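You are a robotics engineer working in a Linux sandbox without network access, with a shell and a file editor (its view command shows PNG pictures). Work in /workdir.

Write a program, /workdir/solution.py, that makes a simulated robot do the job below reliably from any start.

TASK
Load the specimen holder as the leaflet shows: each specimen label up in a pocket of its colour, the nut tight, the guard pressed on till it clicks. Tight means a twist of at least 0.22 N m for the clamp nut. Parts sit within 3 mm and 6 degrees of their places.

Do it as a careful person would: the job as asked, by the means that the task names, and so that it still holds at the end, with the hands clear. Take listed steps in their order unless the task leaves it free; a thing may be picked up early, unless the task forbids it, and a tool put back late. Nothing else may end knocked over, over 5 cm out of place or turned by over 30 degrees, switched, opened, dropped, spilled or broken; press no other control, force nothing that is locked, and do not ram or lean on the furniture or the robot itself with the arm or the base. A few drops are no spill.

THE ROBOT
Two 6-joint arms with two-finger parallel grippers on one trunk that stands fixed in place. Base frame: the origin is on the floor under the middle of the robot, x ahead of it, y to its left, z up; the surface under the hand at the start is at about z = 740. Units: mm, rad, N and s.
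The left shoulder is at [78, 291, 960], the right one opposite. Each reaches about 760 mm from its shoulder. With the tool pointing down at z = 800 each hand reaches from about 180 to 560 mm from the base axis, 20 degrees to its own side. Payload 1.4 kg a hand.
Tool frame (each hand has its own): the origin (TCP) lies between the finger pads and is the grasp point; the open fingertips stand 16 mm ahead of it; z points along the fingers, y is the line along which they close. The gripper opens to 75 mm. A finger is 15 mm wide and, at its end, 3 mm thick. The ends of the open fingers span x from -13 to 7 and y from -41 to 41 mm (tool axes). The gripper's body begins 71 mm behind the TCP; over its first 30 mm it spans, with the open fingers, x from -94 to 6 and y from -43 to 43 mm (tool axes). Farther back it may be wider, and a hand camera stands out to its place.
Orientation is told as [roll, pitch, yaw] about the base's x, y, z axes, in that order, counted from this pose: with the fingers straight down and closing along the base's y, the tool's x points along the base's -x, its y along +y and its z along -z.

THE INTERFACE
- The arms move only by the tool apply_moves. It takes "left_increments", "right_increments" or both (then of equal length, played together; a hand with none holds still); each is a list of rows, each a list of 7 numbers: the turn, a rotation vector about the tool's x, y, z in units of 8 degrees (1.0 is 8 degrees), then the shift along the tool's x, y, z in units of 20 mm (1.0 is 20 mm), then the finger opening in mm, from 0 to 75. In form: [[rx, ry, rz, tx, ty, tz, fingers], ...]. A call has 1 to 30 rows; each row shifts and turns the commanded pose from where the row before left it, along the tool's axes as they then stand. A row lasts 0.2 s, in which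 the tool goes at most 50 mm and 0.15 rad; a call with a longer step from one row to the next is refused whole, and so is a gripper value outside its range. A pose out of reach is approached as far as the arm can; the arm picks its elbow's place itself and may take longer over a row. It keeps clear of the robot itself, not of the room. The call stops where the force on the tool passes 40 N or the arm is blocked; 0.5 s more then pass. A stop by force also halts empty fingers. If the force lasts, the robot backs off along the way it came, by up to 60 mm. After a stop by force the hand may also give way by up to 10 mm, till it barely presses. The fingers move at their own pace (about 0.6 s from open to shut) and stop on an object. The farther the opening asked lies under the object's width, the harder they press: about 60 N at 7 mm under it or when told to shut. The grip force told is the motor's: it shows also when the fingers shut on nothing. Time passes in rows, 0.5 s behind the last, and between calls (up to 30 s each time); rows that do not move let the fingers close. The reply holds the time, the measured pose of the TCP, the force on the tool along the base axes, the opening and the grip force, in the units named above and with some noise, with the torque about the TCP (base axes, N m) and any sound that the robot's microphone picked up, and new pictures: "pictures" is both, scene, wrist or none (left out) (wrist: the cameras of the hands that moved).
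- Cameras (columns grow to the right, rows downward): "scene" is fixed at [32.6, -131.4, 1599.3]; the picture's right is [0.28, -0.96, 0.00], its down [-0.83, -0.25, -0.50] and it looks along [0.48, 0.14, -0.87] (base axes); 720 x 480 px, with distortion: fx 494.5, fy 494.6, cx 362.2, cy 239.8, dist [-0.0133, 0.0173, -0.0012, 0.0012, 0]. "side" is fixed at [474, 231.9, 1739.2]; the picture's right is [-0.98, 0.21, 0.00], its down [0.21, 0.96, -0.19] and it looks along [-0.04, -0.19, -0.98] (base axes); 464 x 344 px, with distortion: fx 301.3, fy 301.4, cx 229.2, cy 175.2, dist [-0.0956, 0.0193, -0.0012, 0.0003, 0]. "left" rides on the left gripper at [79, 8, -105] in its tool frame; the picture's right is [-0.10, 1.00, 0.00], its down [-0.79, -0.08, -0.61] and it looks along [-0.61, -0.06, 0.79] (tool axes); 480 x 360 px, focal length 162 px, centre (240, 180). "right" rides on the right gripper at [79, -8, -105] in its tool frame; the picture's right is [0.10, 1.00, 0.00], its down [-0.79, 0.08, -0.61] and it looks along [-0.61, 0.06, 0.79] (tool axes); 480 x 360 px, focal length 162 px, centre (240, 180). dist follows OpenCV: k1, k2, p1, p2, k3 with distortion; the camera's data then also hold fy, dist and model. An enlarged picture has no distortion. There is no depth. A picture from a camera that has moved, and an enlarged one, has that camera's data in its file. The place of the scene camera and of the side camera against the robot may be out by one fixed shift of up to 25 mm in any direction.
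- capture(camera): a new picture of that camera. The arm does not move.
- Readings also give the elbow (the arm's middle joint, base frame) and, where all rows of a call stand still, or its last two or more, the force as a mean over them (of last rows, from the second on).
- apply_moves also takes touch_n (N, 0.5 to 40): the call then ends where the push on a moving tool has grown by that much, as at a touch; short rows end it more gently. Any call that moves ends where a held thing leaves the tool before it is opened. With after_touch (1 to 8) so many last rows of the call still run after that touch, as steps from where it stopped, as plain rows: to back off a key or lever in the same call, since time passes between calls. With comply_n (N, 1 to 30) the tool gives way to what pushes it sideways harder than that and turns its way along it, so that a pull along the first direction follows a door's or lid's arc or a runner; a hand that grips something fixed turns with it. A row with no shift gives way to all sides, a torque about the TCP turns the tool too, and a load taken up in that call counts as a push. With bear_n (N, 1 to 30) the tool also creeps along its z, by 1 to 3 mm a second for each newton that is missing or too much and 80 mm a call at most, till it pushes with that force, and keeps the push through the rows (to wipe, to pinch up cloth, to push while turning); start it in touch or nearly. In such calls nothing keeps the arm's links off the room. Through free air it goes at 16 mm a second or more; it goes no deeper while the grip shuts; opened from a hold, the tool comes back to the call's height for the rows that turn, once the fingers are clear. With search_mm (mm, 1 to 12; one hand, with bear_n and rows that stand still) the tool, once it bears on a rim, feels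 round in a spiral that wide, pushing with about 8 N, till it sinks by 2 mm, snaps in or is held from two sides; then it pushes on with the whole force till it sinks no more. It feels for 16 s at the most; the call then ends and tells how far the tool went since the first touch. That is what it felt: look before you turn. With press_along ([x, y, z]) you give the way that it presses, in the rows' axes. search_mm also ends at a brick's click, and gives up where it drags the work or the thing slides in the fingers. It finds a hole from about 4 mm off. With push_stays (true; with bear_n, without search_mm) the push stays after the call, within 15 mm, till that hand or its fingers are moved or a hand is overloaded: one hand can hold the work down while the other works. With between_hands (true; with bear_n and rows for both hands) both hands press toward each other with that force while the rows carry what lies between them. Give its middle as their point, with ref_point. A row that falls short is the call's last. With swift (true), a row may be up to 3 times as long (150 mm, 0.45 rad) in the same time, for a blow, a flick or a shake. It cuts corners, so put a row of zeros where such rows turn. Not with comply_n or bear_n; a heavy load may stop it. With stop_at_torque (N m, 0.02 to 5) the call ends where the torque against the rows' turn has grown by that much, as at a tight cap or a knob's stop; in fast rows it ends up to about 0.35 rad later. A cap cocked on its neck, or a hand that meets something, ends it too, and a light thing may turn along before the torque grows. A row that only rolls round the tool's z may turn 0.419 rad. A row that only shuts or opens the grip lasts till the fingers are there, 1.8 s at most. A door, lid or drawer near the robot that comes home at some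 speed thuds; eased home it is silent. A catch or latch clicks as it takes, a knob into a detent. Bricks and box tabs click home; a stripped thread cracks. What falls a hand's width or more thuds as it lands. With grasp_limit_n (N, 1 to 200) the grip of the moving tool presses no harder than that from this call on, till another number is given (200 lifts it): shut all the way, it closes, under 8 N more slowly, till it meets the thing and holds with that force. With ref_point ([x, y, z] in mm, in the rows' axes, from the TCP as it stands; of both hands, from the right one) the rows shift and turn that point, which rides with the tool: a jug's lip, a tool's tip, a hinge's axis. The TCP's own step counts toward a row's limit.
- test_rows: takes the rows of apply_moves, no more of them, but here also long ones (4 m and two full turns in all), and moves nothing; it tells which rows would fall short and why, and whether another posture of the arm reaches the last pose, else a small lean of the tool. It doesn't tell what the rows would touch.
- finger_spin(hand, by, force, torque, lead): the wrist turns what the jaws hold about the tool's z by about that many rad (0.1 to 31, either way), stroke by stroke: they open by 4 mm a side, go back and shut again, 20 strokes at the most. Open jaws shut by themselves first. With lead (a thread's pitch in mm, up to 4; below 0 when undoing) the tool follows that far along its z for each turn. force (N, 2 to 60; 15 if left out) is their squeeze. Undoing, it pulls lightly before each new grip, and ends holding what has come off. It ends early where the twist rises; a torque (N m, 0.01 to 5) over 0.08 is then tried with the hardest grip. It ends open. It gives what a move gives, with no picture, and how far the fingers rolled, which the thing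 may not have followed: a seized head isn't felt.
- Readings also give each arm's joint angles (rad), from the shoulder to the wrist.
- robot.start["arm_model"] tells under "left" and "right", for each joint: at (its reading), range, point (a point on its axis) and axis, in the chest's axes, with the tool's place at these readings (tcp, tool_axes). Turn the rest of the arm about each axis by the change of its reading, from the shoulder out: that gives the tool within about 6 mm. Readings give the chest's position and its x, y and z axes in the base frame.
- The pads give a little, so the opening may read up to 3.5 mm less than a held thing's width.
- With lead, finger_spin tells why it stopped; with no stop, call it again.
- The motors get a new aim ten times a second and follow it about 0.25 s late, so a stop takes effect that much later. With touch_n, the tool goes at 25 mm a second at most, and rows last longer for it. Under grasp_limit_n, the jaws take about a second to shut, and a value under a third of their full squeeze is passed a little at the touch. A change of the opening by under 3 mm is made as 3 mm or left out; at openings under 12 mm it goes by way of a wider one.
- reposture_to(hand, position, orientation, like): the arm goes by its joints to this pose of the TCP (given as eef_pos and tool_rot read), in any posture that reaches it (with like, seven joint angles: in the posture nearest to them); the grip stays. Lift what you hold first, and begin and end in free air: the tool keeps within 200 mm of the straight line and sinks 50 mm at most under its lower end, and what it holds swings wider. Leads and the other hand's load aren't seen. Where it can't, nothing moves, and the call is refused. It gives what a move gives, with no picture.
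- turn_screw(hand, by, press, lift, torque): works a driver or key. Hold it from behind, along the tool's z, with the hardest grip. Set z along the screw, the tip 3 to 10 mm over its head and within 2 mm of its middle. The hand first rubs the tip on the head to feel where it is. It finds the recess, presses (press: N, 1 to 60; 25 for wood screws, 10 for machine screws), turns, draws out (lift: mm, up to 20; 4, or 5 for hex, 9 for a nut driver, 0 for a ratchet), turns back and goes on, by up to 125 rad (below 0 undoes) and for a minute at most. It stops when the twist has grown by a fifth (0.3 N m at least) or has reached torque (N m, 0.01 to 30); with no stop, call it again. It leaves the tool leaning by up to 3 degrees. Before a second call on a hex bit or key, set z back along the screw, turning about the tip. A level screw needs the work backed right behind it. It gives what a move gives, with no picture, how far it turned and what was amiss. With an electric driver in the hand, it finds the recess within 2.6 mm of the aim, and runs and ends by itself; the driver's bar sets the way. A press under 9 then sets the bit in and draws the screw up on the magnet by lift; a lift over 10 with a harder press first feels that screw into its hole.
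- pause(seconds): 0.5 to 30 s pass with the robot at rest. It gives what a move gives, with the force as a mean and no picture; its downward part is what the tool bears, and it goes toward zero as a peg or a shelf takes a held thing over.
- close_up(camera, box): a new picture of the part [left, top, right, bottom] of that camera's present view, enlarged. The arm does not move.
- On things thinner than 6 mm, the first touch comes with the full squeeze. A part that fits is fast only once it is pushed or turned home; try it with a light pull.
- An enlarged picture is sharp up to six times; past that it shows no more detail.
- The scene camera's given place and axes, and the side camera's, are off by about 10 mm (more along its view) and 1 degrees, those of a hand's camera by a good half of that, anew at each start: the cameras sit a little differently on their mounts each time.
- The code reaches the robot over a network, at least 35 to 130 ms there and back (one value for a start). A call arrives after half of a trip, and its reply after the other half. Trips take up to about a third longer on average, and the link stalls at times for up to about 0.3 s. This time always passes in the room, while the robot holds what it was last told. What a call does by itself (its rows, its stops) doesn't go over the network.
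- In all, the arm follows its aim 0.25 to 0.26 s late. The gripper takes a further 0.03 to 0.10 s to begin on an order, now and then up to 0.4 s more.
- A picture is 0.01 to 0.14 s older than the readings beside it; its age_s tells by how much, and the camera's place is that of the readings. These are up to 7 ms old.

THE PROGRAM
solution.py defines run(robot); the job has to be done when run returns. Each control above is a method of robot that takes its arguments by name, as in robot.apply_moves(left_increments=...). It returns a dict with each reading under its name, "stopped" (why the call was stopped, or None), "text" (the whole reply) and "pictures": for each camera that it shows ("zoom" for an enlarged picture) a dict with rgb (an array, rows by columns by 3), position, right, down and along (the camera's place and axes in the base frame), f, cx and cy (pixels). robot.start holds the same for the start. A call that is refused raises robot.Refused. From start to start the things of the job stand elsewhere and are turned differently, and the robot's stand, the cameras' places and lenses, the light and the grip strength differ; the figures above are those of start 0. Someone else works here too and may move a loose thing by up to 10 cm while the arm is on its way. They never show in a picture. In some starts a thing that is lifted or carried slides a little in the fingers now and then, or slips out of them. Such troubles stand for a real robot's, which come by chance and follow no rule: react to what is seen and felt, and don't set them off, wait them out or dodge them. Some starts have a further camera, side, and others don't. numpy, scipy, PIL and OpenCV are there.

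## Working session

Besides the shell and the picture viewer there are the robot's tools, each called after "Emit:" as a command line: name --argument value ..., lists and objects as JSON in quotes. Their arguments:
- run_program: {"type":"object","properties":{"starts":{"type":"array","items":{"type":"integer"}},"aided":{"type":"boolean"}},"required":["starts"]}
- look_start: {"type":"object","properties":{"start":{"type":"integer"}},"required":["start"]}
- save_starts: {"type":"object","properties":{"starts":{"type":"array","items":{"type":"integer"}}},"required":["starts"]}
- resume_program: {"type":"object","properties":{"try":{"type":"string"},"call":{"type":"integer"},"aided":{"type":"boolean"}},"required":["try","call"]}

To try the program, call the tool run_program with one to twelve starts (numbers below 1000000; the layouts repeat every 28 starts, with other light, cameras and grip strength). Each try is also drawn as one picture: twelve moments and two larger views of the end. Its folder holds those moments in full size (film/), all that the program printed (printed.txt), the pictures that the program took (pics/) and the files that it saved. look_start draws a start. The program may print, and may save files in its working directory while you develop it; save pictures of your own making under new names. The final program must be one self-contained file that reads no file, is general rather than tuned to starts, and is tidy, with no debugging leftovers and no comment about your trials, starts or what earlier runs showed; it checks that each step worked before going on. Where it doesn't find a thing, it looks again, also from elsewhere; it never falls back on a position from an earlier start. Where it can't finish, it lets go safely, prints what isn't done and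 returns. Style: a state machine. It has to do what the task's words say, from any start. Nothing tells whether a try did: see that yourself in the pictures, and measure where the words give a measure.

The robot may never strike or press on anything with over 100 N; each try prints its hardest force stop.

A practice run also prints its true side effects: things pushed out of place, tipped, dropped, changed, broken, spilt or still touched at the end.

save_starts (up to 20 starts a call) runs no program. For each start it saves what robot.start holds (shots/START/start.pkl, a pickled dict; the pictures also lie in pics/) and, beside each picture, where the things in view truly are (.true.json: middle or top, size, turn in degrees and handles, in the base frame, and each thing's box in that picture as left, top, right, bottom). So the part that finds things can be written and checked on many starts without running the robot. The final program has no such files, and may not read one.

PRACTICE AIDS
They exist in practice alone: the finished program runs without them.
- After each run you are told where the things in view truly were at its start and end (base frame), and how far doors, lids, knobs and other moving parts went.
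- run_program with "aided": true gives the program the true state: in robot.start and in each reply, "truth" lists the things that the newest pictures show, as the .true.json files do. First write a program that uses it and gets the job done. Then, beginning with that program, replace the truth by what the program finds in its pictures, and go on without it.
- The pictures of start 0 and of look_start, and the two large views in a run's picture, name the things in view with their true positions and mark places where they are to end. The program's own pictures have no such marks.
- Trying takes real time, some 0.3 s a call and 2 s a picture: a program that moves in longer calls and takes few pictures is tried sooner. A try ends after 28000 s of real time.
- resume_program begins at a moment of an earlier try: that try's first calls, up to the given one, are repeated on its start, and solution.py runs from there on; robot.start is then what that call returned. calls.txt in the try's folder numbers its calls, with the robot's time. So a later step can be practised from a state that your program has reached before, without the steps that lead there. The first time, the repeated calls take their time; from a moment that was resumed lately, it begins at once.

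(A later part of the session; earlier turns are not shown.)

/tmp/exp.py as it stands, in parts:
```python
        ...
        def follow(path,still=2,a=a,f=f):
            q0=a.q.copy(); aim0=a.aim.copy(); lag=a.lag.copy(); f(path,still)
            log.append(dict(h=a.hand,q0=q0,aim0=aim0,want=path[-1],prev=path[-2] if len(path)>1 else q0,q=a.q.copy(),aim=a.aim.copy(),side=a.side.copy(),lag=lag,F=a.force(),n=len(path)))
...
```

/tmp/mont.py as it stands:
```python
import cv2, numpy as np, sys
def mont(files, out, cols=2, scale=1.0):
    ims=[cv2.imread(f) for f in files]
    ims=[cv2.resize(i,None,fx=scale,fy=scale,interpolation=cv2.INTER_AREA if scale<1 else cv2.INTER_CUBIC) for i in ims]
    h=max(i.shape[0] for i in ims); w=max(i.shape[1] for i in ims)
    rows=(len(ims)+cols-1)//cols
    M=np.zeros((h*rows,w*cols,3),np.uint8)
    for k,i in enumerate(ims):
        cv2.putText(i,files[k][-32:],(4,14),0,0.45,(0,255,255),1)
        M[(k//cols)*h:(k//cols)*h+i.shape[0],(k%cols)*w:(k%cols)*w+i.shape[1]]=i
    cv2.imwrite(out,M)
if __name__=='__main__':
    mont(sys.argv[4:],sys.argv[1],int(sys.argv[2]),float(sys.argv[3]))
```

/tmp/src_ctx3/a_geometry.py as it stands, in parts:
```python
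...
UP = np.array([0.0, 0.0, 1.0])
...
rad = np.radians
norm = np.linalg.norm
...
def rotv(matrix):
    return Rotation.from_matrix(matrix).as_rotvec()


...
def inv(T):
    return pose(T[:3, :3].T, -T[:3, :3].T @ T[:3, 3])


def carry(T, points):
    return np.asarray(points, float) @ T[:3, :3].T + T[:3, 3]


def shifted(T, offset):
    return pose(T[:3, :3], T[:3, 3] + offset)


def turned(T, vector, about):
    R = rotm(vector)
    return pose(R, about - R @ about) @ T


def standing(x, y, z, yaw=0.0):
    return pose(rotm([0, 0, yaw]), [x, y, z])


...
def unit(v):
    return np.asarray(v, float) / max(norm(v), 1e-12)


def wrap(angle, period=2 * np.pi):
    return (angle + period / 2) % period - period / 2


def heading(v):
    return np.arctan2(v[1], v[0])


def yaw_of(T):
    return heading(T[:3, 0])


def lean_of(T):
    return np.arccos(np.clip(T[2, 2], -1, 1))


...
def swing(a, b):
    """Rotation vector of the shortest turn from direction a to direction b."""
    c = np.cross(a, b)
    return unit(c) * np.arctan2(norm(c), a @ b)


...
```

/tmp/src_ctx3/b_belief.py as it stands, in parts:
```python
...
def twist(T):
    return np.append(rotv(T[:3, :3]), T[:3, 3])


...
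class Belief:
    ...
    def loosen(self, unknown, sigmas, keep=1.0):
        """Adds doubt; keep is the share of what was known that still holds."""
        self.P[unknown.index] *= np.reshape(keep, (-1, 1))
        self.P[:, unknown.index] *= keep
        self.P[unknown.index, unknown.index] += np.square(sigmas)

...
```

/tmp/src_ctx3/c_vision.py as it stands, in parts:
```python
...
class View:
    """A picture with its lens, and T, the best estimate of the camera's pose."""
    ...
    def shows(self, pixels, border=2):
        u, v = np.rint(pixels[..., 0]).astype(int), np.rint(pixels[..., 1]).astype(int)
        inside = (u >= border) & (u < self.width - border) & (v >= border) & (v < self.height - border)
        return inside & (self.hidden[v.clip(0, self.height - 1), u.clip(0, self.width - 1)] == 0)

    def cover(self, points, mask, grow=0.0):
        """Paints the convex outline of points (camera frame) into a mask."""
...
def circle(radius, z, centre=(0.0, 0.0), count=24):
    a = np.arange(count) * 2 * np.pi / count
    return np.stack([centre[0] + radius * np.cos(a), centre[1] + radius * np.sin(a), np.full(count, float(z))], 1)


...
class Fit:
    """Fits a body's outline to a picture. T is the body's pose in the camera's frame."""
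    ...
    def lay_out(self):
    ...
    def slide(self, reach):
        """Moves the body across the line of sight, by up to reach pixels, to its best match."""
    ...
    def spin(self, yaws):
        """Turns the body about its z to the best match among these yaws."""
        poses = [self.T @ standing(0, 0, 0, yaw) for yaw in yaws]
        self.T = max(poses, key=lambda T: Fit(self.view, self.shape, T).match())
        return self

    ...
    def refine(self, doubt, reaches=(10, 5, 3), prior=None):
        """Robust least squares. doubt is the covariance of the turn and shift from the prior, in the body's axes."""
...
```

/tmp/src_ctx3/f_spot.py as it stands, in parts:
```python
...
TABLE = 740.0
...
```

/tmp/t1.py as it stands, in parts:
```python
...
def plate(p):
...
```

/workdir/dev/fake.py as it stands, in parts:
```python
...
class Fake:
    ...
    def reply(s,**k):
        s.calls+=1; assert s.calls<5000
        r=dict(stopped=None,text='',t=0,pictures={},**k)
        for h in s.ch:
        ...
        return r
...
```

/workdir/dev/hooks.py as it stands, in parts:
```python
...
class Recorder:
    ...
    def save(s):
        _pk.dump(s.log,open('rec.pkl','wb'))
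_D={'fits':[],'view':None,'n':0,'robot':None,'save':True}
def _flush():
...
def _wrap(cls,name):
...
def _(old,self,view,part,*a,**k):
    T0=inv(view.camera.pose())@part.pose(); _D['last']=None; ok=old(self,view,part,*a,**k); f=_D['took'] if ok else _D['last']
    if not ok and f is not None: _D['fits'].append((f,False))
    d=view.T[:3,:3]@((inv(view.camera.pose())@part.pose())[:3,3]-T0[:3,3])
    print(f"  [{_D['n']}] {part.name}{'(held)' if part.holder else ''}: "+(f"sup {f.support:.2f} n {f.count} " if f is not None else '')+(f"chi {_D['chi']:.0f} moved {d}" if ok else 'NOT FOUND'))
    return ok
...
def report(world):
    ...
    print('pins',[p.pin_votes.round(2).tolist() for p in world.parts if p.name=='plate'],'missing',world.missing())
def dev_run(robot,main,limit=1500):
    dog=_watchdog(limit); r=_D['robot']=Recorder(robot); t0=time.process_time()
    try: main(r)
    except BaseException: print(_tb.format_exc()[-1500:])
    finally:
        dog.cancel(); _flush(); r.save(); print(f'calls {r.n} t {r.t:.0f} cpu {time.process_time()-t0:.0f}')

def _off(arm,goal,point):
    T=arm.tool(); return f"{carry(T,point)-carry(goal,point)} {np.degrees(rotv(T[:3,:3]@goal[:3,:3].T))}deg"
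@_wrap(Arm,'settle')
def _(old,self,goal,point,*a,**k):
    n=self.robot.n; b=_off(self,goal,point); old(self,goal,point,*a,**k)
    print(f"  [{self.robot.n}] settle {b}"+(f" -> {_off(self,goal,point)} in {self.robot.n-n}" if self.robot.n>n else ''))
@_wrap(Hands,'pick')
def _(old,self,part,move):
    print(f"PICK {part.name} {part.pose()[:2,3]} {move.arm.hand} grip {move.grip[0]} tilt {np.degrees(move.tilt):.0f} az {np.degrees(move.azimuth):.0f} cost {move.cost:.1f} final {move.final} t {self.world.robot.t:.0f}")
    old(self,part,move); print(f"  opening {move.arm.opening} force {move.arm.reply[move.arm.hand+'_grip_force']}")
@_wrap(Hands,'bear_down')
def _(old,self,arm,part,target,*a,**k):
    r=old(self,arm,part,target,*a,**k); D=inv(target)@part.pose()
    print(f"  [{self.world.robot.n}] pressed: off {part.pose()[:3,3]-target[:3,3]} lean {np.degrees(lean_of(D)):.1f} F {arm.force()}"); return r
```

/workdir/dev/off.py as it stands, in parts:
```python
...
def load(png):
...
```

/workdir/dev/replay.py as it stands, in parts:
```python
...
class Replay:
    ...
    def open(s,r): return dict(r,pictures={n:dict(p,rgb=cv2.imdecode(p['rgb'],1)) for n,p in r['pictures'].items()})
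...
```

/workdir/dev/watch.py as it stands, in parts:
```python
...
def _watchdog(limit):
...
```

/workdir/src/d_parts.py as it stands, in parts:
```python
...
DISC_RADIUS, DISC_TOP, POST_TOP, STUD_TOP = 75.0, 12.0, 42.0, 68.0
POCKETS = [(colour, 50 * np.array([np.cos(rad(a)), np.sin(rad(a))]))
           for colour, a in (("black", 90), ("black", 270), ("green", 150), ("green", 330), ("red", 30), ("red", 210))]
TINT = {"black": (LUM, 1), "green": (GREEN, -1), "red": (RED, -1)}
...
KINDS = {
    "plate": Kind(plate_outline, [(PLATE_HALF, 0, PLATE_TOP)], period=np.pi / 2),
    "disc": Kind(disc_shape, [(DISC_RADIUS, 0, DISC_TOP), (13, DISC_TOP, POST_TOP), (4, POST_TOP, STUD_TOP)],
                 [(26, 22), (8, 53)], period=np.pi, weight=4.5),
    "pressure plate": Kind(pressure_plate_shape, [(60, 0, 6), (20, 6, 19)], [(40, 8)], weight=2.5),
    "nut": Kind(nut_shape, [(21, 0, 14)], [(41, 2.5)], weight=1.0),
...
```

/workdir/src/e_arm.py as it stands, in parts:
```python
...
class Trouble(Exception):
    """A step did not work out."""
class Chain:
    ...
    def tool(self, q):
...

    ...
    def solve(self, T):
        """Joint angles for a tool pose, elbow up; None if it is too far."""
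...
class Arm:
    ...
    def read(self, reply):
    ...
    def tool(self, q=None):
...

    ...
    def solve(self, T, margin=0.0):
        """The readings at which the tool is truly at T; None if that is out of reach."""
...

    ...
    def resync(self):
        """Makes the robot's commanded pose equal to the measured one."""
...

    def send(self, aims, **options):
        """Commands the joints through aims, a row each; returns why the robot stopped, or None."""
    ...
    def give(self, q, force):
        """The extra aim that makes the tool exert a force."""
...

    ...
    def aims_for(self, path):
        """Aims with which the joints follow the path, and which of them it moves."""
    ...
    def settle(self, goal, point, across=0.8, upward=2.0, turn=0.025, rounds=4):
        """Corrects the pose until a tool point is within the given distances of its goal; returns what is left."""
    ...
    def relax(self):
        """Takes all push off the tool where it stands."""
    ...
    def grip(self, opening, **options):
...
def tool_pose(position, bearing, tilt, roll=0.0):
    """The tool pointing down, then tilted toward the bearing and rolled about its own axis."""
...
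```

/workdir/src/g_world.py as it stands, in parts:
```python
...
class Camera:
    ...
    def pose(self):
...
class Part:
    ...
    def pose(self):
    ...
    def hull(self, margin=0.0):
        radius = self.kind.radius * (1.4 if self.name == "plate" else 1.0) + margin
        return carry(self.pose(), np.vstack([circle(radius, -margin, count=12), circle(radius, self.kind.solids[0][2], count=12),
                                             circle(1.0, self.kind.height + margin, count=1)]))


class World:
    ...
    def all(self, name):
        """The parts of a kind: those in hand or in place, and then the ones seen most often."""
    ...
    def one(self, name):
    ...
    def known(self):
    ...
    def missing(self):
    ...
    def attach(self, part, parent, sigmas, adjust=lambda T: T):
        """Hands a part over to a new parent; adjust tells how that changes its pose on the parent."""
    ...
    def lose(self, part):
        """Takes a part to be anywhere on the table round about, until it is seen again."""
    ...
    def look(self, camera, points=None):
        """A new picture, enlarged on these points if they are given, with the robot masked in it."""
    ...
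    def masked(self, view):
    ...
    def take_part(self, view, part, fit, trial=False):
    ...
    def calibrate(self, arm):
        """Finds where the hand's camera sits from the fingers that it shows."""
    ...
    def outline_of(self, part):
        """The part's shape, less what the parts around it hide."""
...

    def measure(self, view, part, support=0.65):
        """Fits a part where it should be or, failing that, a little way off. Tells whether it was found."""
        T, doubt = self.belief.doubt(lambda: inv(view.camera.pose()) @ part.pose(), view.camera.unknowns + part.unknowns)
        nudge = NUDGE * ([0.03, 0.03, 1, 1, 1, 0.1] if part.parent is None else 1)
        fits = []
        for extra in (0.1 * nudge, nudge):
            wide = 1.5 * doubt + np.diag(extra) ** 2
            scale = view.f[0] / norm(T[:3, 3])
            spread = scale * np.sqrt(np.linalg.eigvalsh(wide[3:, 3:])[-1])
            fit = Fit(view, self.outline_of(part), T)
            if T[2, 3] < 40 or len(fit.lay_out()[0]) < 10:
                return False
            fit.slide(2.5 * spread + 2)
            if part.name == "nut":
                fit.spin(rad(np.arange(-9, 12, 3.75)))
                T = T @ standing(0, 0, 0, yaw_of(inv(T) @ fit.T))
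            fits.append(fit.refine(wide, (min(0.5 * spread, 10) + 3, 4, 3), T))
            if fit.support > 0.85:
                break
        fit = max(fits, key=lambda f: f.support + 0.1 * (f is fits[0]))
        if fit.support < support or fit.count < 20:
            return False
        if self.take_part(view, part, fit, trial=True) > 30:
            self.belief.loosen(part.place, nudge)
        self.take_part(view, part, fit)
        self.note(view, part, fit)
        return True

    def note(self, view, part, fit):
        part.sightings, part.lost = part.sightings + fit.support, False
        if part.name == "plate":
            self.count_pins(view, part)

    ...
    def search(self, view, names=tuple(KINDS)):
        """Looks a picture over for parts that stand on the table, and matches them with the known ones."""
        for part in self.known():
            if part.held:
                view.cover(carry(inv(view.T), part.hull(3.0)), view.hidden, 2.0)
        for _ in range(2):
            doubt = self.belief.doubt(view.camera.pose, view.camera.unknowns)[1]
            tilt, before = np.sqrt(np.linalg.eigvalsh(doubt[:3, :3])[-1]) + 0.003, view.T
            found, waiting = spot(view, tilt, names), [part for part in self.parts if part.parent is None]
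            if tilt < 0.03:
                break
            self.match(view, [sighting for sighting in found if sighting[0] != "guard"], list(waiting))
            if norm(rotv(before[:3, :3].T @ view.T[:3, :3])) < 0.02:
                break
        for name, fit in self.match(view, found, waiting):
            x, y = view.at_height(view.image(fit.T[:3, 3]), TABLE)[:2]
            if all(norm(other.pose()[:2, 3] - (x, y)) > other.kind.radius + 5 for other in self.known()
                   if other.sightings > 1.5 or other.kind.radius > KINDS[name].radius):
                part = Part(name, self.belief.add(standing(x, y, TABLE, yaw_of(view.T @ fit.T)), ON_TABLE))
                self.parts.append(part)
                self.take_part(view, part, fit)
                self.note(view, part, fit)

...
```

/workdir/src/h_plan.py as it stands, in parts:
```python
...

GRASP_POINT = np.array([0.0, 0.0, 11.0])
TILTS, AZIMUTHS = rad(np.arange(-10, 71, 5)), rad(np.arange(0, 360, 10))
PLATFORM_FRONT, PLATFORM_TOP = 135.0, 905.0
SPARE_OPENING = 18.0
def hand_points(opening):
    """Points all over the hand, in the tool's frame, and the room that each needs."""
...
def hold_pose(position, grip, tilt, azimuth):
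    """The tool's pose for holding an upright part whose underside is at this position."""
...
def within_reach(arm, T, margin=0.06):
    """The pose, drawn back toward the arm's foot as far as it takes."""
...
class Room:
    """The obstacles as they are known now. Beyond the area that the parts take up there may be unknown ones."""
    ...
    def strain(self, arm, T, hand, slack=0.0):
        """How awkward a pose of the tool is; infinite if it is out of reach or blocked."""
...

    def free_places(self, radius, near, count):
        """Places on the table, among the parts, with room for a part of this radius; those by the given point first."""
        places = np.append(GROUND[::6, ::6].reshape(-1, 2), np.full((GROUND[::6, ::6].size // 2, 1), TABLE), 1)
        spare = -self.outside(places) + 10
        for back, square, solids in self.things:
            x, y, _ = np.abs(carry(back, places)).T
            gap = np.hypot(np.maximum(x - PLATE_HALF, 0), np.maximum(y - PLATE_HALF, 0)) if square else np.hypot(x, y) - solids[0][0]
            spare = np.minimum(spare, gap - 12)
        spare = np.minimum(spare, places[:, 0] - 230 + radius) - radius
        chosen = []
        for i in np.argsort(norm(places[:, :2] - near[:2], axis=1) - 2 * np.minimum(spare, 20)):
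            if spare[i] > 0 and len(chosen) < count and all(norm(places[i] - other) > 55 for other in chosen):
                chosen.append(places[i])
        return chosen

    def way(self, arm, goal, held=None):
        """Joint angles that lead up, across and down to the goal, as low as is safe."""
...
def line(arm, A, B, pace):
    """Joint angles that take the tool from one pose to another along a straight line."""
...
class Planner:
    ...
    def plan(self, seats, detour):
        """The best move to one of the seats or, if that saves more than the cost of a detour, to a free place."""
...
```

```bash
cd /workdir && python - <<'E'
f='src/g_world.py'
s=open(f).read()
a=s.index('    def measure('); b=s.index('    def note(')
s=s[:a]+'''    def measure(self, view, part, support=0.65):
        """Fits a part where it should be or, failing that, a little way off. Tells whether it was found."""
        expected, doubt = self.belief.doubt(lambda: inv(view.camera.pose()) @ part.pose(), view.camera.unknowns + part.unknowns)
        nudge = NUDGE * ([0.03, 0.03, 1, 1, 1, 0.1] if part.parent is None else 1)
        guesses, fits = [(expected, 0.1 * nudge), (expected, nudge)], []
        for angle in (-0.18, 0.18, -0.36, 0.36) if part.held else ():
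            guesses.append((expected @ inv(part.place.value) @ turned(part.place.value, [0, angle, 0], GRASP_POINT), nudge))
        for T, extra in guesses:
            wide = 1.5 * doubt + np.diag(extra) ** 2
            spread = view.f[0] / norm(T[:3, 3]) * np.sqrt(np.linalg.eigvalsh(wide[3:, 3:])[-1])
            fit = Fit(view, self.outline_of(part), T)
            if T[2, 3] < 40 or len(fit.lay_out()[0]) < 10:
                return False
            fit.slide(2.5 * spread + 2)
            if part.name == "nut":
                fit.spin(rad(np.arange(-9, 12, 3.75)))
                T = T @ standing(0, 0, 0, yaw_of(inv(T) @ fit.T))
            fits.append(fit.refine(wide, (min(0.5 * spread, 10) + 3, 4, 3), T))
            if fit.support > (0.85 if len(fits) < 2 else 0.72):
                break
        fit = max(fits, key=lambda f: f.support + 0.1 * (f is fits[0]))
        if fit.support < support or fit.count < 20:
            return False
        if self.take_part(view, part, fit, trial=True) > 30:
            self.belief.loosen(part.place, np.hypot(nudge, twist(inv(expected) @ fit.T) * (part.parent is not None)))
        self.take_part(view, part, fit)
        self.note(view, part, fit)
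        return True

'''+s[b:]
s=s.replace('''            if part.held:
                view.cover(carry(inv(view.T), part.hull(3.0)), view.hidden, 2.0)
''','''            if part.held or part.parent and self.one("plate"):
                view.cover(carry(inv(view.T), part.hull(3.0)), view.hidden, 2.0)
''')
s=s.replace('''NUDGE = ''','''GRASP_POINT = np.array([0.0, 0.0, 11.0])
NUDGE = ''')
s=s.replace('''        return carry(self.pose(), np.vstack([circle(radius, -margin, count=12), circle(radius, self.kind.solids[0][2], count=12),
                                             circle(1.0, self.kind.height + margin, count=1)]))''','''        rings = [circle(radius, z, count=12) for z in (-margin, self.kind.solids[0][2])]
        return carry(self.pose(), np.vstack(rings + [(self.kind.height + margin) * UP]))''')
open(f,'w').write(s)
f='src/h_plan.py'
s=open(f).read()
s=s.replace('GRASP_POINT = np.array([0.0, 0.0, 11.0])\n','')
s=s.replace('''    def free_places(''','''    def sweep(self, arm, position, grip, tilts):
        """The tilt that lets the hand go farthest round a part, and the azimuths of that stroke, clockwise."""
        hand, bearing = hand_points(grip[0] + 14), heading(position - arm.chain.points[0])
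        azimuths, best = bearing + rad(np.arange(100, -101, -5)), (-np.inf, None, [])
        for tilt in tilts:
            strains = np.array([self.strain(arm, hold_pose(position, grip, tilt, azimuth), hand) for azimuth in azimuths])
            runs = np.cumsum(strains > min(strains.min(), 12) + 5)
            usable = (runs == runs[strains.argmin()]) & (strains <= min(strains.min(), 12) + 5)
            if usable.any() and usable.sum() - strains[usable].mean() > best[0]:
                best = usable.sum() - strains[usable].mean(), tilt, azimuths[usable]
        return best[1:]

    def free_places(''')
open(f,'w').write(s)
E
cat > src/i_hands.py <<'E'
# ----------------------------------------------------------------------------
# What the hands do
# ----------------------------------------------------------------------------

class Hands:
    def __init__(self, world):
        self.world = world

    def held_by(self, arm):
        return next((part for part in self.world.parts if part.parent is arm), None)

    def travel(self, arm, goal):
        arm.follow(Room(self.world).way(arm, within_reach(arm, goal), self.held_by(arm)))

    def step(self, arm, goal, pace=10.0):
        arm.follow(line(arm, arm.tool(), within_reach(arm, goal, 0.02), pace))

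    def lift(self, arm, height):
        self.step(arm, shifted(arm.tool(), height * UP))

    def park(self, arm):
        home = tool_pose(arm.chain.points[0] * [1, 1, 0] + [190, 0, 1000], 0.0, 0.0)
        if norm(arm.tool()[:3, 3] - home[:3, 3]) > 40:
            self.travel(arm, home)

    def make_way_for(self, arm):
        for other in self.world.arms.values():
            if other is not arm:
                self.park(other)

    def middle(self):
        places = [part.pose()[:3, 3] for part in self.world.known()]
        return np.mean(places, 0) if places else np.array([450.0, 0.0, TABLE])

    def scan_from_above(self, enlarged=False):
        """Searches the pictures of the fixed cameras, with both arms out of the way."""
        self.make_way_for(None)
        for camera in self.world.cameras.values():
            if camera.arm is None:
                self.world.search(self.world.look(camera))
                for offset in ([-60, -170, 0], [60, 170, 0]) if enlarged else ():
                    self.world.search(self.world.look(camera, self.middle() + offset + circle(260, 0)))

    def scan_with(self, arm, reach=300.0, pan=0.0, tilt=0.0):
        """Searches the table with a hand's camera, held high."""
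        self.make_way_for(arm)
        foot, camera = arm.chain.points[0] * [1, 1, 0], self.world.cameras[arm.hand]
        bearing = heading(self.middle() - foot)
        self.travel(arm, tool_pose(foot + [reach * np.cos(bearing), reach * np.sin(bearing), 940], bearing + pan, tilt))
        view = self.world.look(camera)
        if not camera.calibrated and not self.held_by(arm):
            camera.calibrated = self.world.calibrate(arm)
        self.world.search(self.world.masked(view))

    def scan_near(self, arm):
        """Searches round about where the hand is."""
        self.travel(arm, pose(arm.tool()[:3, :3], [*arm.tool()[:2, 3], TABLE + 130]))
        self.world.search(self.world.look(self.world.cameras[arm.hand]))

    def observe(self, arm, parts, margin=12.0, others=()):
        """Takes a picture, enlarged on these parts, and returns which of them and of the others it shows."""
        view = self.world.look(self.world.cameras[arm.hand], np.vstack([part.hull(margin) for part in parts]))
        return [part for part in (*others, *parts) if self.world.measure(view, part)]

    def check_grip(self, arm, width):
        if not width - 5 < arm.opening < width + 3:
            raise Trouble(f"the {arm.hand} fingers stand at {arm.opening:.0f} mm, not at {width:.0f}")

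    def reach_for(self, part, move):
        """Brings the open fingers round a part."""
        arm, (width, tips) = move.arm, move.grip
        over = min(high for _, _, high in part.kind.solids if high > tips) - tips + 8

        def goal(lift):
            return shifted(hold_pose(part.pose()[:3, 3], move.grip, move.tilt, move.azimuth), lift * UP)

        self.make_way_for(arm)
        arm.jaws = width + SPARE_OPENING
        for go, lift, margin in ((self.travel, over + 40, 35.0), (self.step, over, 12.0)):
            go(arm, goal(lift))
            if not self.observe(arm, [part], margin):
                self.world.lose(part)
                raise Trouble(f"the {part.name} is not where it was")
        arm.settle(within_reach(arm, goal(over), 0.02), GRASP_POINT, across=3.0, upward=6.0, turn=0.05)
        self.step(arm, goal(0), 6.0)
        if arm.settle(within_reach(arm, goal(0), 0.02), GRASP_POINT, across=1.5, upward=2.0, turn=0.035)[2] < -6:
            raise Trouble(f"the hand cannot get down to the {part.name}")

    def grasp(self, arm, part, grip):
        def squeezed(T):
            middle = carry(T, [0, 0, grip[1] + 8])
            return shifted(turned(T, swing(T[:3, 2], unit(T[:3, 2] * [1, 0, 1])), middle), [0, -middle[1], 0])

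        arm.grip(0)
        self.check_grip(arm, grip[0])
        if part.parent is None:
            self.world.cleared.append(part.hull()[:, :2])
        self.world.attach(part, arm, [0.012, 0.012, 0.03, 0.6, 0.6, 0.6], squeezed)
        part.grip, arm.load = grip, part.kind.weight

    def best_turn(self, part, target):
        """The turn about its own axis with which the held part is best put at the target."""
        room, hand = Room(self.world), hand_points(part.grip[0] + 10)
        turns = [standing(0, 0, 0, yaw) for yaw in ([0.0, np.pi] if part.kind.period else AZIMUTHS)]
        for slack in (0.0, 4.0):
            strains = [room.strain(part.parent, target @ turn @ inv(part.place.value), hand, slack) for turn in turns]
            if np.isfinite(strains).any():
                return turns[np.argmin(strains)]
        raise Trouble(f"the {part.name} cannot be put there as it is held")

    def bring(self, part, target, heights, marks):
        """Brings the held part over a target, which is given as a function, and aims it by the marks that lie there."""
        arm, seen = part.parent, []

        def goal(lift):
            return shifted(target(), lift * UP) @ inv(part.place.value)

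        for go, lift in zip((self.travel, self.step), heights):
            go(arm, goal(lift))
            self.check_grip(arm, part.grip[0])
            seen += self.observe(arm, [*marks[:1], part], others=marks[:0:-1])
            if marks and not set(marks) & set(seen):
                self.world.lose(marks[-1])
                raise Trouble(f"the {marks[0].name} is not where it was")
        if part not in seen:
            raise Trouble(f"the {part.name} is not held as it should be")
        arm.settle(within_reach(arm, goal(heights[-1]), 0.02), part.place.value[:3, 3], upward=2.5)

    def bear_down(self, part, target, force=0.0, circling=0.0):
        """Leads the held part to the target, round about it if asked, and adds a push. Returns how high the part stays."""
        arm = part.parent
        goal = within_reach(arm, target @ inv(part.place.value), 0.0)
        path = line(arm, arm.tool(), goal, 3.0)
        if circling:
            spiral = np.linspace(0.25, 1, 24)[:, None] * circling * np.tile(circle(1.0, 0.0, count=8), (3, 1))
            path = [arm.solve(within_reach(arm, shifted(goal, offset), 0.0), -1.0) for offset in spiral] + path[-1:]
        aims, _ = arm.aims_for(path)
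        push = arm.give(path[-1], -force * UP)
        arm.send(aims + [aims[-1] + share * push for share in ((0.35, 0.7, 1, 1, 1) if force else (1, 1))])
        self.check_grip(arm, part.grip[0])
        return part.pose()[2, 3] - target[2, 3]

    def feel_in(self, part, target, entry):
        """Feels the held part in, with a light push, where it begins to mate: entry above the target."""
        inside = shifted(target, (entry - 6.5) * UP)
        return any(self.bear_down(part, inside, circling=radius) < 3.5 for radius in (0.0, 2.0, 3.5))

    def let_go(self, part, base, place=None):
        """Opens the fingers. The part is taken to come to rest on the base at that place, or right below where it is."""
        arm = part.parent
        arm.load = 0.0
        arm.relax()
        sigmas = [0.012, 0.012, 0.02, 1.0, 1.0, 1.0] if base else [0.002, 0.002, 0.02, 1.2, 1.2, 0.4]
        self.world.attach(part, base, sigmas, lambda T: standing(*(place or (T[0, 3], T[1, 3], TABLE)), yaw_of(T)))
        arm.grip(part.grip[0] + 14)

    def withdraw(self, arm, part):
        self.lift(arm, part.kind.height - part.grip[1] + 20)


E
cat > src/j_job.py <<'E'
# ----------------------------------------------------------------------------
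# The job, as a state machine: each state is a method that returns the next one
# ----------------------------------------------------------------------------

class Seat:
    """Where a part belongs on its base. It comes in from hover mm above that place and begins to mate entry mm above it."""

    def __init__(self, name, base, place, hover, entry):
        self.name, self.base, self.place, self.hover, self.entry = name, base, place, hover, entry
        self.part = None


def leaflet():
    return [Seat("disc", "plate", (0, 0, 16.5), 35, 10),
            *[Seat(colour, "disc", (*centre, 3), 40, 9) for colour, centre in POCKETS],
            Seat("pressure plate", "disc", (0, 0, 27), 55, 15),
            Seat("nut", "disc", (0, 0, STUD_TOP), 20, 0),
            Seat("guard", "disc", (0, 0, STUD_TOP), 20, 0)]


class Job:
    def __init__(self, robot):
        self.world = World(robot)
        self.hands, self.seats = Hands(self.world), leaflet()
        self.seat, self.part, self.move, self.arm = None, None, None, None
        self.troubles, self.searches, self.detours, self.strokes = 0, 0, 0, 0
        self.state = self.survey

    def run(self):
        for _ in range(1500):
            try:
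                self.state = self.state()
            except (Trouble, self.world.robot.Refused) as trouble:
                print("Trouble:", trouble)
                self.troubles += 1
                self.state = self.recover if self.troubles < 8 else None
            if self.state is None:
                return

    def target(self, seat):
        base = self.world.one(seat.base)
        return base.pose() @ standing(*seat.place, base.pin_votes.argmax() * np.pi / 2)

    def marks(self):
        """The parts by which to aim: the topmost wide ones of the holder, down to the plate."""
        return [seat.part for seat in self.seats[::-1] if seat.part and seat.name not in TINT] + [self.world.one("plate")]

    def survey(self):
        for arm in self.world.arms.values():
            arm.resync()
        self.hands.scan_from_above()
        for arm in self.world.arms.values():
            self.hands.scan_with(arm)
        return self.choose

    def search(self):
        hands, arms = self.hands, list(self.world.arms.values())
        looks = [lambda: hands.scan_near(self.arm or arms[0]), hands.scan_from_above]
        for reach, pan, tilt in ((380, 0.0, 0.3), (300, 0.5, 0.0), (300, -0.5, 0.0), (500, 0.0, 0.6), (200, 0.0, -0.2)):
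            looks += [lambda arm=arm, how=(reach, pan, tilt): hands.scan_with(arm, *how) for arm in arms]
        looks.insert(4, lambda: hands.scan_from_above(enlarged=True))
        if self.searches == len(looks):
            print("Cannot find:", ", ".join(self.world.missing()))
            return None
        self.searches += 1
        looks[self.searches - 1]()
        return self.choose

    def choose(self):
        """Picks the leaflet's next step, and the part and the move for it."""
        seats = [seat for seat in self.seats if seat.part is None]
        if not seats:
            return self.finish
        seats = [seat for seat in seats if seat.name == seats[0].name]
        parts = [part for part in self.world.all(seats[0].name) if part not in [seat.part for seat in self.seats]]
        if not parts or not self.world.one("plate"):
            return self.search
        self.searches = 0
        if parts[0].held:
            return self.place
        self.part = parts[0]
        self.move = Planner(self.world, self.part).plan([self.target(seat) for seat in seats], 6 + 4 * self.detours)
        if self.move.arm is None:
            raise Trouble(f"the {self.part.name} is out of reach")
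        self.arm = self.move.arm
        self.seat = min(seats, key=lambda seat: norm((self.target(seat) - self.move.target)[:3, 3]))
        return self.pick

    def pick(self):
        self.part.failed_moves.append(self.move)
        self.hands.reach_for(self.part, self.move)
        self.hands.grasp(self.arm, self.part, self.move.grip)
        self.part.failed_moves.clear()
        return self.place

    def place(self):
        if not self.move.final:
            return self.set_down
        return {"nut": self.start_nut, "guard": self.press_guard}.get(self.part.name, self.insert)

    def set_down(self):
        """Puts the part on a free place, from where it can be taken in a better way."""
        target = self.move.target @ self.hands.best_turn(self.part, self.move.target)
        self.hands.bring(self.part, lambda: target, (35, 8), [])
        self.hands.bear_down(self.part, target, 2.0)
        self.hands.let_go(self.part, None)
        self.hands.withdraw(self.arm, self.part)
        self.detours += 1
        return self.choose

    def aim(self, turn):
        self.hands.bring(self.part, lambda: self.target(self.seat) @ turn, (self.seat.hover, self.seat.entry + 4), self.marks())
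        return self.target(self.seat) @ turn

    def insert(self):
        hands, part, seat = self.hands, self.part, self.seat
        target = self.aim(hands.best_turn(part, self.target(seat)))
        if part.name == "pressure plate" or hands.bear_down(part, target, 4.0) > 3.5:
            if not hands.feel_in(part, target, seat.entry) or hands.bear_down(part, target, 4.0) > 3.5:
                raise Trouble(f"the {part.name} does not go in")
        hands.let_go(part, self.world.one(seat.base), seat.place)
        hands.withdraw(self.arm, part)
        return self.check

    def check(self):
        part, seat = self.part, self.seat
        if part not in self.hands.observe(self.arm, [self.marks()[0], part]):
            self.world.lose(part)
            raise Trouble(f"the {part.name} is not in its place")
        if norm(part.place.value[:3, 3] - seat.place) > 3.0 or lean_of(part.place.value) > rad(5):
            raise Trouble(f"the {part.name} does not sit right")
        seat.part, self.detours = part, 0
        return self.choose

    def start_nut(self):
        nut, arm, target = self.part, self.arm, self.target(self.seat)
        self.tilt, self.azimuths = Room(self.world).sweep(arm, target[:3, 3], nut.grip, [self.move.tilt])
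        now = heading((target @ inv(nut.place.value))[:3, 1]) - np.pi / 2
        target = self.aim(standing(0, 0, 0, self.azimuths[0] - now))
        self.hands.feel_in(nut, target, 0.0)
        self.hands.bear_down(nut, shifted(target, -8 * UP), 2.0)
        self.hands.observe(arm, [self.marks()[0], nut])
        return self.turn_nut

    def turn_nut(self):
        nut, arm, disc = self.part, self.arm, self.world.one("disc")
        T, c, az = arm.tool(), nut.pose()[:3, 3], self.azimuths
        path = [arm.solve(within_reach(arm, turned(T, [0, 0, x - az[0]], c), 0), -1.0) for x in az]
        aims = [x + arm.give(q, -3 * UP) for x, q in zip(arm.aims_for(path)[0], path)]
        stop = arm.send(aims + aims[-1:] * 2, stop_at_torque=0.3)
        z = (inv(disc.pose()) @ nut.pose())[2, 3]
        print(f"STROKE {self.strokes} z {c[2] - disc.pose()[2, 3]:.1f}->{z:.1f} turned {np.degrees(wrap(heading(arm.tool()[:3, 1]) - heading(T[:3, 1]) + 2) - 2):.1f} of {np.degrees(az[-1] - az[0]):.0f} F {arm.force()} M {arm.reply[arm.hand + '_wrist_torque']} off {nut.pose()[:2, 3] - disc.pose()[:2, 3]}")
        self.strokes += 1
        self.hands.let_go(nut, disc, (0, 0, z))
        if stop or self.strokes > 60:
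            self.hands.withdraw(arm, nut)
            self.hands.observe(arm, [self.marks()[0], nut])
            print("nut", nut.place.value[:3, 3])
            self.seat.part = nut
            return self.choose
        return self.regrip_nut

    def regrip_nut(self):
        nut, arm = self.part, self.arm
        arm.follow([arm.solve(within_reach(arm, hold_pose(nut.pose()[:3, 3], nut.grip, self.tilt, x), 0), -1.0) for x in self.azimuths[::-1]])
        self.hands.observe(arm, [nut], 25.0, others=self.marks()[:1])
        print("   nut at", nut.place.value[:3, 3], np.degrees(lean_of(nut.place.value)).round(1))
        arm.settle(hold_pose(nut.pose()[:3, 3], nut.grip, self.tilt, self.azimuths[0]), GRASP_POINT, across=2.0, upward=2.5)
        self.hands.grasp(arm, nut, nut.grip)
        arm.load = 0.0
        return self.turn_nut

    def press_guard(self):
        guard, arm = self.part, self.arm
        target = self.aim(self.hands.best_turn(guard, self.target(self.seat)))
        self.hands.feel_in(guard, target, 0.0)
        for force in (4, 8, 14, 20, 28):
            self.hands.bear_down(guard, shifted(target, -8 * UP), force)
            print(arm.reply["text"][-150:], [k for k in arm.reply if "left" not in k and "right" not in k])
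        disc = self.world.one("disc")
        self.hands.let_go(guard, disc, (0, 0, (inv(disc.pose()) @ guard.pose())[2, 3]))
        self.hands.withdraw(arm, guard)
        self.hands.observe(arm, [self.marks()[0], guard])
        print("guard", guard.place.value[:3, 3])
        self.seat.part = guard
        return self.choose

    def recover(self):
        """Takes the push off the hand, finds out whether it still holds its part, and lifts it clear."""
        arm = self.arm
        if arm:
            part = self.hands.held_by(arm)
            if part and arm.opening < part.grip[0] - 5:
                self.world.lose(part)
                part, arm.load = None, 0.0
            arm.relax()
            if not part and arm.jaws == 0:
                arm.grip(self.move.grip[0] + SPARE_OPENING)
            self.hands.lift(arm, 30.0)
        return self.choose

    def finish(self):
        self.hands.make_way_for(None)
        return None


def run(robot):
    Job(robot).run()
E
python - <<'E'
f='/workdir/dev/hooks.py'
s=open(f).read()
s=s.replace("if part.holder else","if part.held else")
a=s.index("def dev_run"); 
s=s[:a]+'''
def _off(arm,goal,point):
    T=arm.tool(); return f"{carry(T,point)-carry(goal,point)} {np.degrees(norm(rotv(T[:3,:3]@goal[:3,:3].T))):.1f}deg"
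@_wrap(Arm,'settle')
def _(old,self,goal,point,*a,**k):
    n=self.robot.n; b=_off(self,goal,point); r=old(self,goal,point,*a,**k)
    print(f"  [{self.robot.n}] settle {b}"+(f" -> {_off(self,goal,point)} in {self.robot.n-n}" if self.robot.n>n else '')); return r
@_wrap(Hands,'reach_for')
def _(old,self,part,move):
    print(f"PICK {part.name} {part.pose()[:2,3]} {move.arm.hand} grip {move.grip} tilt {np.degrees(move.tilt):.0f} az {np.degrees(move.azimuth):.0f} cost {move.cost:.1f} final {move.final} t {self.world.robot.t:.0f}")
    old(self,part,move)
@_wrap(Hands,'bear_down')
def _(old,self,part,target,*a,**k):
    r=old(self,part,target,*a,**k); D=inv(target)@part.pose()
    print(f"  [{self.world.robot.n}] pressed {a}{k or ''}: off {part.pose()[:3,3]-target[:3,3]} lean {np.degrees(lean_of(D)):.1f} F {part.parent.force()}"); return r
class _Saver(_pk.Pickler):
    def persistent_id(s,o):
        if isinstance(o,Recorder): return ('robot',)
        if isinstance(o,Kind): return ('kind',[k for k,v in KINDS.items() if v is o][0])
        if isinstance(o,type) and globals().get(o.__name__) is o and o.__name__!='Rotation': return ('class',o.__name__)
        if isinstance(o,View): return ('lens',[n for n,c in _D['job'].world.cameras.items() if c.lens is o][0])
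        if isinstance(o,dict) and o.get('pictures'): return ('reply',{k:v for k,v in o.items() if k!='pictures'})
def _checkpoint(job,name):
    if not _D['save']: return
    st=job.state; job.state=name
    with open(f"ck{job.world.robot.n:04d}.pkl",'wb') as f: _pk.dump(_D['first'],f); _Saver(f).dump(job)
    job.state=st
def _restore(path,r):
    f=open(path,'rb'); first=_D['first']=_pk.load(f); start=_pk.load(open(first,'rb'))
    class L(_pk.Unpickler):
        def persistent_load(s,p): return {'robot':lambda:r,'kind':lambda:KINDS[p[1]],'class':lambda:globals()[p[1]],'lens':lambda:View(start['pictures'][p[1]]),'reply':lambda:p[1]}[p[0]]()
    job=L(f).load(); job.state=getattr(job,job.state); r.n=int(path[-8:-4]); return job
def _trace(name):
    old=getattr(Job,name)
    def state(self):
        r=self.world.robot
        if name in CHECKPOINTS: _checkpoint(self,name)
        if name not in QUIET: print(f"== {name} [{r.n}] t {r.t:.0f}")
        nxt=old(self)
        if name=='survey': report(self.world)
        if name=='check': print('  seated',self.part.name,self.part.place.value[:3,3]-self.seat.place,np.degrees(lean_of(self.part.place.value)).round(1))
        return nxt
    state.__name__=name; setattr(Job,name,state)
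CHECKPOINTS=('choose','place','regrip_nut'); QUIET=('choose','pick','place','check','insert','turn_nut','regrip_nut')
for _n,_f in list(vars(Job).items()):
    if callable(_f) and _f.__code__.co_argcount==1 and _n not in('run','marks') and not _n.startswith('_'): _trace(_n)
def dev_run(robot,limit=2400,resume=None,tweak=None):
    import sys,io
    dog=_watchdog(limit); r=_D['robot']=Recorder(robot); t0=time.process_time(); out=sys.stdout; log=sys.stdout=io.StringIO()
    try:
        if resume: job=_restore(resume,r)
        else:
            job=Job(r); _D['first']=f"/workdir/starts/{abs(hash(str(robot.start['left_eef_pos'])+str(robot.start['pictures']['scene']['position'])))}.pkl"
            if _D['save']: _pk.dump({'pictures':{k:dict(v) for k,v in robot.start['pictures'].items()}},open('start.pkl','wb'))
        _D['job']=job
        if tweak: tweak(job)
        job.run()
    except BaseException: print('CRASH',_tb.format_exc()[-1200:])
    finally:
        sys.stdout=out; dog.cancel(); _flush(); r.save(); text=log.getvalue(); open('log.txt','w').write(text)
        if 'CRASH' in text: print(text[text.index('CRASH'):])
        print('\\n'.join([l for l in text.split('\\n') if l[:1].isalpha() and not l.startswith(('PICK','PART','pins','STROKE','CRASH'))][-14:]))
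        print(f'calls {r.n} t {r.t:.0f} cpu {time.process_time()-t0:.0f}')
'''
s=s.replace('''_pk.dump(_D['first'],f); _Saver(f)''','_Saver(f)')
s=s.replace('''f=open(path,'rb'); first=_D['first']=_pk.load(f); start=_pk.load(open(first,'rb'))''','''f=open(path,'rb'); start=_pk.load(open(_os.path.dirname(path)+'/start.pkl','rb')); _pk.dump(start,open('start.pkl','wb'))''')
s=s.replace('''job=Job(r); _D['first']=f"/workdir/starts/{abs(hash(str(robot.start['left_eef_pos'])+str(robot.start['pictures']['scene']['position'])))}.pkl"''','job=Job(r)')
open(f,'w').write(s)
E
echo 'def run(robot): dev_run(robot)' > exp.py; ./mk.sh; timeout 600 python dev/fake.py 1 | tail -30; tail -30 /tmp/log.txt | cut -c1-160; ls /tmp/ck*
```

```text
Trouble: the disc is not where it was
Trouble: the disc is not where it was
Trouble: the disc is not where it was
Trouble: the disc is not where it was
Trouble: the disc is not where it was
Trouble: the disc is not where it was
Trouble: the disc is not where it was
Trouble: the disc is not where it was
calls 79 t 0 cpu 47
== recover [34] t 0
== search [36] t 0
== search [38] t 0
PICK disc [485.5 702.2] left grip (26, 22) tilt 45 az 20 cost 10.1 final True t 0
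  [43] disc: sup 0.08 n 258 NOT FOUND
Trouble: the disc is not where it was
== recover [43] t 0
== search [45] t 0
== search [47] t 0
PICK disc [482.6 705. ] left grip (26, 22) tilt 25 az 70 cost 10.2 final True t 0
  [52] disc: sup 0.10 n 269 NOT FOUND
Trouble: the disc is not where it was
== recover [52] t 0
== search [54] t 0
== search [56] t 0
PICK disc [482.3 705.1] left grip (26, 22) tilt 25 az 10 cost 11.5 final True t 0
  [61] disc: sup 0.12 n 271 NOT FOUND
Trouble: the disc is not where it was
== recover [61] t 0
== search [63] t 0
== search [65] t 0
PICK disc [481.8 705.2] left grip (26, 22) tilt 50 az 80 cost 11.8 final True t 0
  [70] disc: sup 0.12 n 251 NOT FOUND
Trouble: the disc is not where it was
== recover [70] t 0
== search [72] t 0
== search [74] t 0
PICK disc [481.7 705.2] left grip (26, 22) tilt 55 az 30 cost 15.6 final True t 0
  [79] disc: sup 0.11 n 247 NOT FOUND
Trouble: the disc is not where it was
/tmp/ck0013.pkl
/tmp/ck0018.pkl
/tmp/ck0020.pkl
/tmp/ck0023.pkl
/tmp/ck0027.pkl
/tmp/ck0029.pkl
/tmp/ck0032.pkl
/tmp/ck0036.pkl
/tmp/ck0038.pkl
/tmp/ck0041.pkl
/tmp/ck0045.pkl
/tmp/ck0047.pkl
/tmp/ck0050.pkl
/tmp/ck0054.pkl
/tmp/ck0056.pkl
/tmp/ck0059.pkl
/tmp/ck0063.pkl
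/tmp/ck0065.pkl
/tmp/ck0068.pkl
/tmp/ck0072.pkl
/tmp/ck0074.pkl
/tmp/ck0077.pkl
```

Emit:
run_program --starts '[1]'

```text
start 1: the program ran to its end; ended at 82 s after 40 calls; force stops 0; side effects: sh disc is still touched; picture: runs/016_start1/film.png
truly, at the start (base frame, mm): loading plate middle [460.0, 435.0, 753.0], turned -91.0 degrees; holder disc middle [471.0, 747.0, 774.0], turned 125.0 degrees; black specimen middle [413.0, 226.0, 752.0], turned 28.0 degrees; green specimen middle [596.0, 399.0, 752.0], turned 168.0 degrees; red specimen middle [540.0, 286.0, 752.0], turned 108.0 degrees; black specimen middle [266.0, 380.0, 752.0], turned -161.0 degrees; green specimen middle [398.0, 98.0, 752.0], turned -92.0 degrees; red specimen middle [268.0, 259.0, 752.0], turned 60.0 degrees; pressure plate middle [268.0, 573.0, 749.0], turned 59.0 degrees; clamp nut middle [340.0, 132.0, 747.0], turned 93.0 degrees; thread guard middle [510.0, 563.0, 750.0], turned -37.0 degrees; red plug middle [260.0, 47.0, 747.0], turned 90.0 degrees; black plug middle [364.0, 27.0, 747.0], turned 90.0 degrees; yellow plug middle [312.0, -73.0, 747.0], turned 90.0 degrees; blue plug middle [416.0, -3.0, 747.0], turned 90.0 degrees; rectifier middle [575.0, -35.0, 791.0], turned -90.0 degrees
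truly, at the end (base frame, mm): loading plate middle [460.0, 435.0, 753.0], turned -91.0 degrees; holder disc middle [457.0, 434.0, 1026.0], turned 92.0 degrees; black specimen middle [413.0, 226.0, 752.0], turned 28.0 degrees; green specimen middle [596.0, 399.0, 752.0], turned 168.0 degrees; red specimen middle [540.0, 286.0, 752.0], turned 108.0 degrees; black specimen middle [266.0, 380.0, 752.0], turned -161.0 degrees; green specimen middle [398.0, 98.0, 752.0], turned -92.0 degrees; red specimen middle [268.0, 259.0, 752.0], turned 60.0 degrees; pressure plate middle [268.0, 573.0, 749.0], turned 59.0 degrees; clamp nut middle [340.0, 132.0, 747.0], turned 93.0 degrees; thread guard middle [510.0, 563.0, 750.0], turned -37.0 degrees; yellow plug middle [312.0, -73.0, 747.0], turned 90.0 degrees; leaflet middle [751.0, 511.0, 873.0], turned -92.0 degrees; ammeter middle [550.0, -420.0, 804.0], turned -90.0 degrees; hull cell middle [555.0, -240.0, 811.0], turned -90.0 degrees; blue plug middle [416.0, -3.0, 747.0], turned 90.0 degrees
Trouble: the plate is not where it was
Trouble: the disc cannot be put there as it is held
Trouble: the disc cannot be put there as it is held
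Trouble: the disc cannot be put there as it is held
Trouble: the disc cannot be put there as it is held
Trouble: the disc cannot be put there as it is held
Trouble: the disc cannot be put there as it is held
Trouble: the disc cannot be put there as it is held
calls 40 t 82 cpu 10
```

```bash
cd /workdir && cut -c1-170 runs/016_start1/log.txt | head -48; ls runs/016_start1/*.jpg | tr '\n' ' '; python tools/mont.py /tmp/m.png 2 0.9 $(ls runs/016_start1/o*.jpg | tail -4)
```

```text
== survey [0] t 0
  [9] fingers left sup 0.94 mount [  78.6    7.6 -105.1] turn [ 0.2 -0.1 -0. ]
  [13] fingers right sup 0.93 mount [  85.4  -10.4 -105.2] turn [-0.  -0.3  0. ]
PART plate [468.2 432.9 739.9] yaw 88.8 seen 3.7
PART pressure plate [275.2 574.1 740. ] yaw -0.4 seen 3.0
PART nut [344.6 129.9 739.9] yaw -3.6 seen 3.9
PART red [548.  284.6 740. ] yaw -0.9 seen 3.9
PART black [419.3 224.8 740. ] yaw 1.0 seen 6.0
PART black [272.  380.6 740. ] yaw 0.2 seen 3.0
PART green [605.5 398.2 740. ] yaw -1.3 seen 3.8
PART red [273.4 258.4 740. ] yaw 1.0 seen 4.5
PART green [403.4  95.5 740. ] yaw 0.1 seen 3.8
PART plate [595.6 -32.3 740. ] yaw 0.0 seen 0.8 (spare)
PART disc [479.5 745.7 740. ] yaw 34.0 seen 2.0
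PART pressure plate [ 782.  -293.2  740. ] yaw -0.1 seen 0.7 (spare)
PART guard [519.  563.1 740. ] yaw 0.0 seen 1.0
PART pressure plate [843.4  33.8 740. ] yaw -0.2 seen 0.6 (spare)
pins [[0.0, 1.44], [0.0, 0.0]] missing []
PICK disc [479.5 745.7] left grip (26, 22) tilt 30 az 50 cost 3.5 final True t 26
  [16] disc: sup 0.96 n 271 chi 6 moved [-2.6  7.6  8.1]
  [18] disc: sup 0.96 n 248 chi 0 moved [0.5 0.5 0.6]
  [18] settle [-0.4 -2.5 -5.2] 0.6deg
  [23] settle [-1.7 -2.9 -2. ] 1.0deg -> [0.3 1.9 3.3] 0.7deg in 4
  [26] plate: sup 1.00 n 19 NOT FOUND
  [26] disc(held): sup 0.96 n 224 chi 0 moved [0.3 0.3 0.4]
Trouble: the plate is not where it was
== recover [26] t 59
Trouble: the disc cannot be put there as it is held
== recover [28] t 62
Trouble: the disc cannot be put there as it is held
== recover [30] t 65
Trouble: the disc cannot be put there as it is held
== recover [32] t 68
Trouble: the disc cannot be put there as it is held
== recover [34] t 72
Trouble: the disc cannot be put there as it is held
== recover [36] t 75
Trouble: the disc cannot be put there as it is held
== recover [38] t 78
Trouble: the disc cannot be put there as it is held
runs/016_start1/o005.jpg runs/016_start1/o006.jpg runs/016_start1/o008.jpg runs/016_start1/o009.jpg runs/016_start1/o012.jpg runs/016_start1/o013.jpg runs/016_start1/o016.jpg runs/016_start1/o018.jpg runs/016_start1/o026.jpg 
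```

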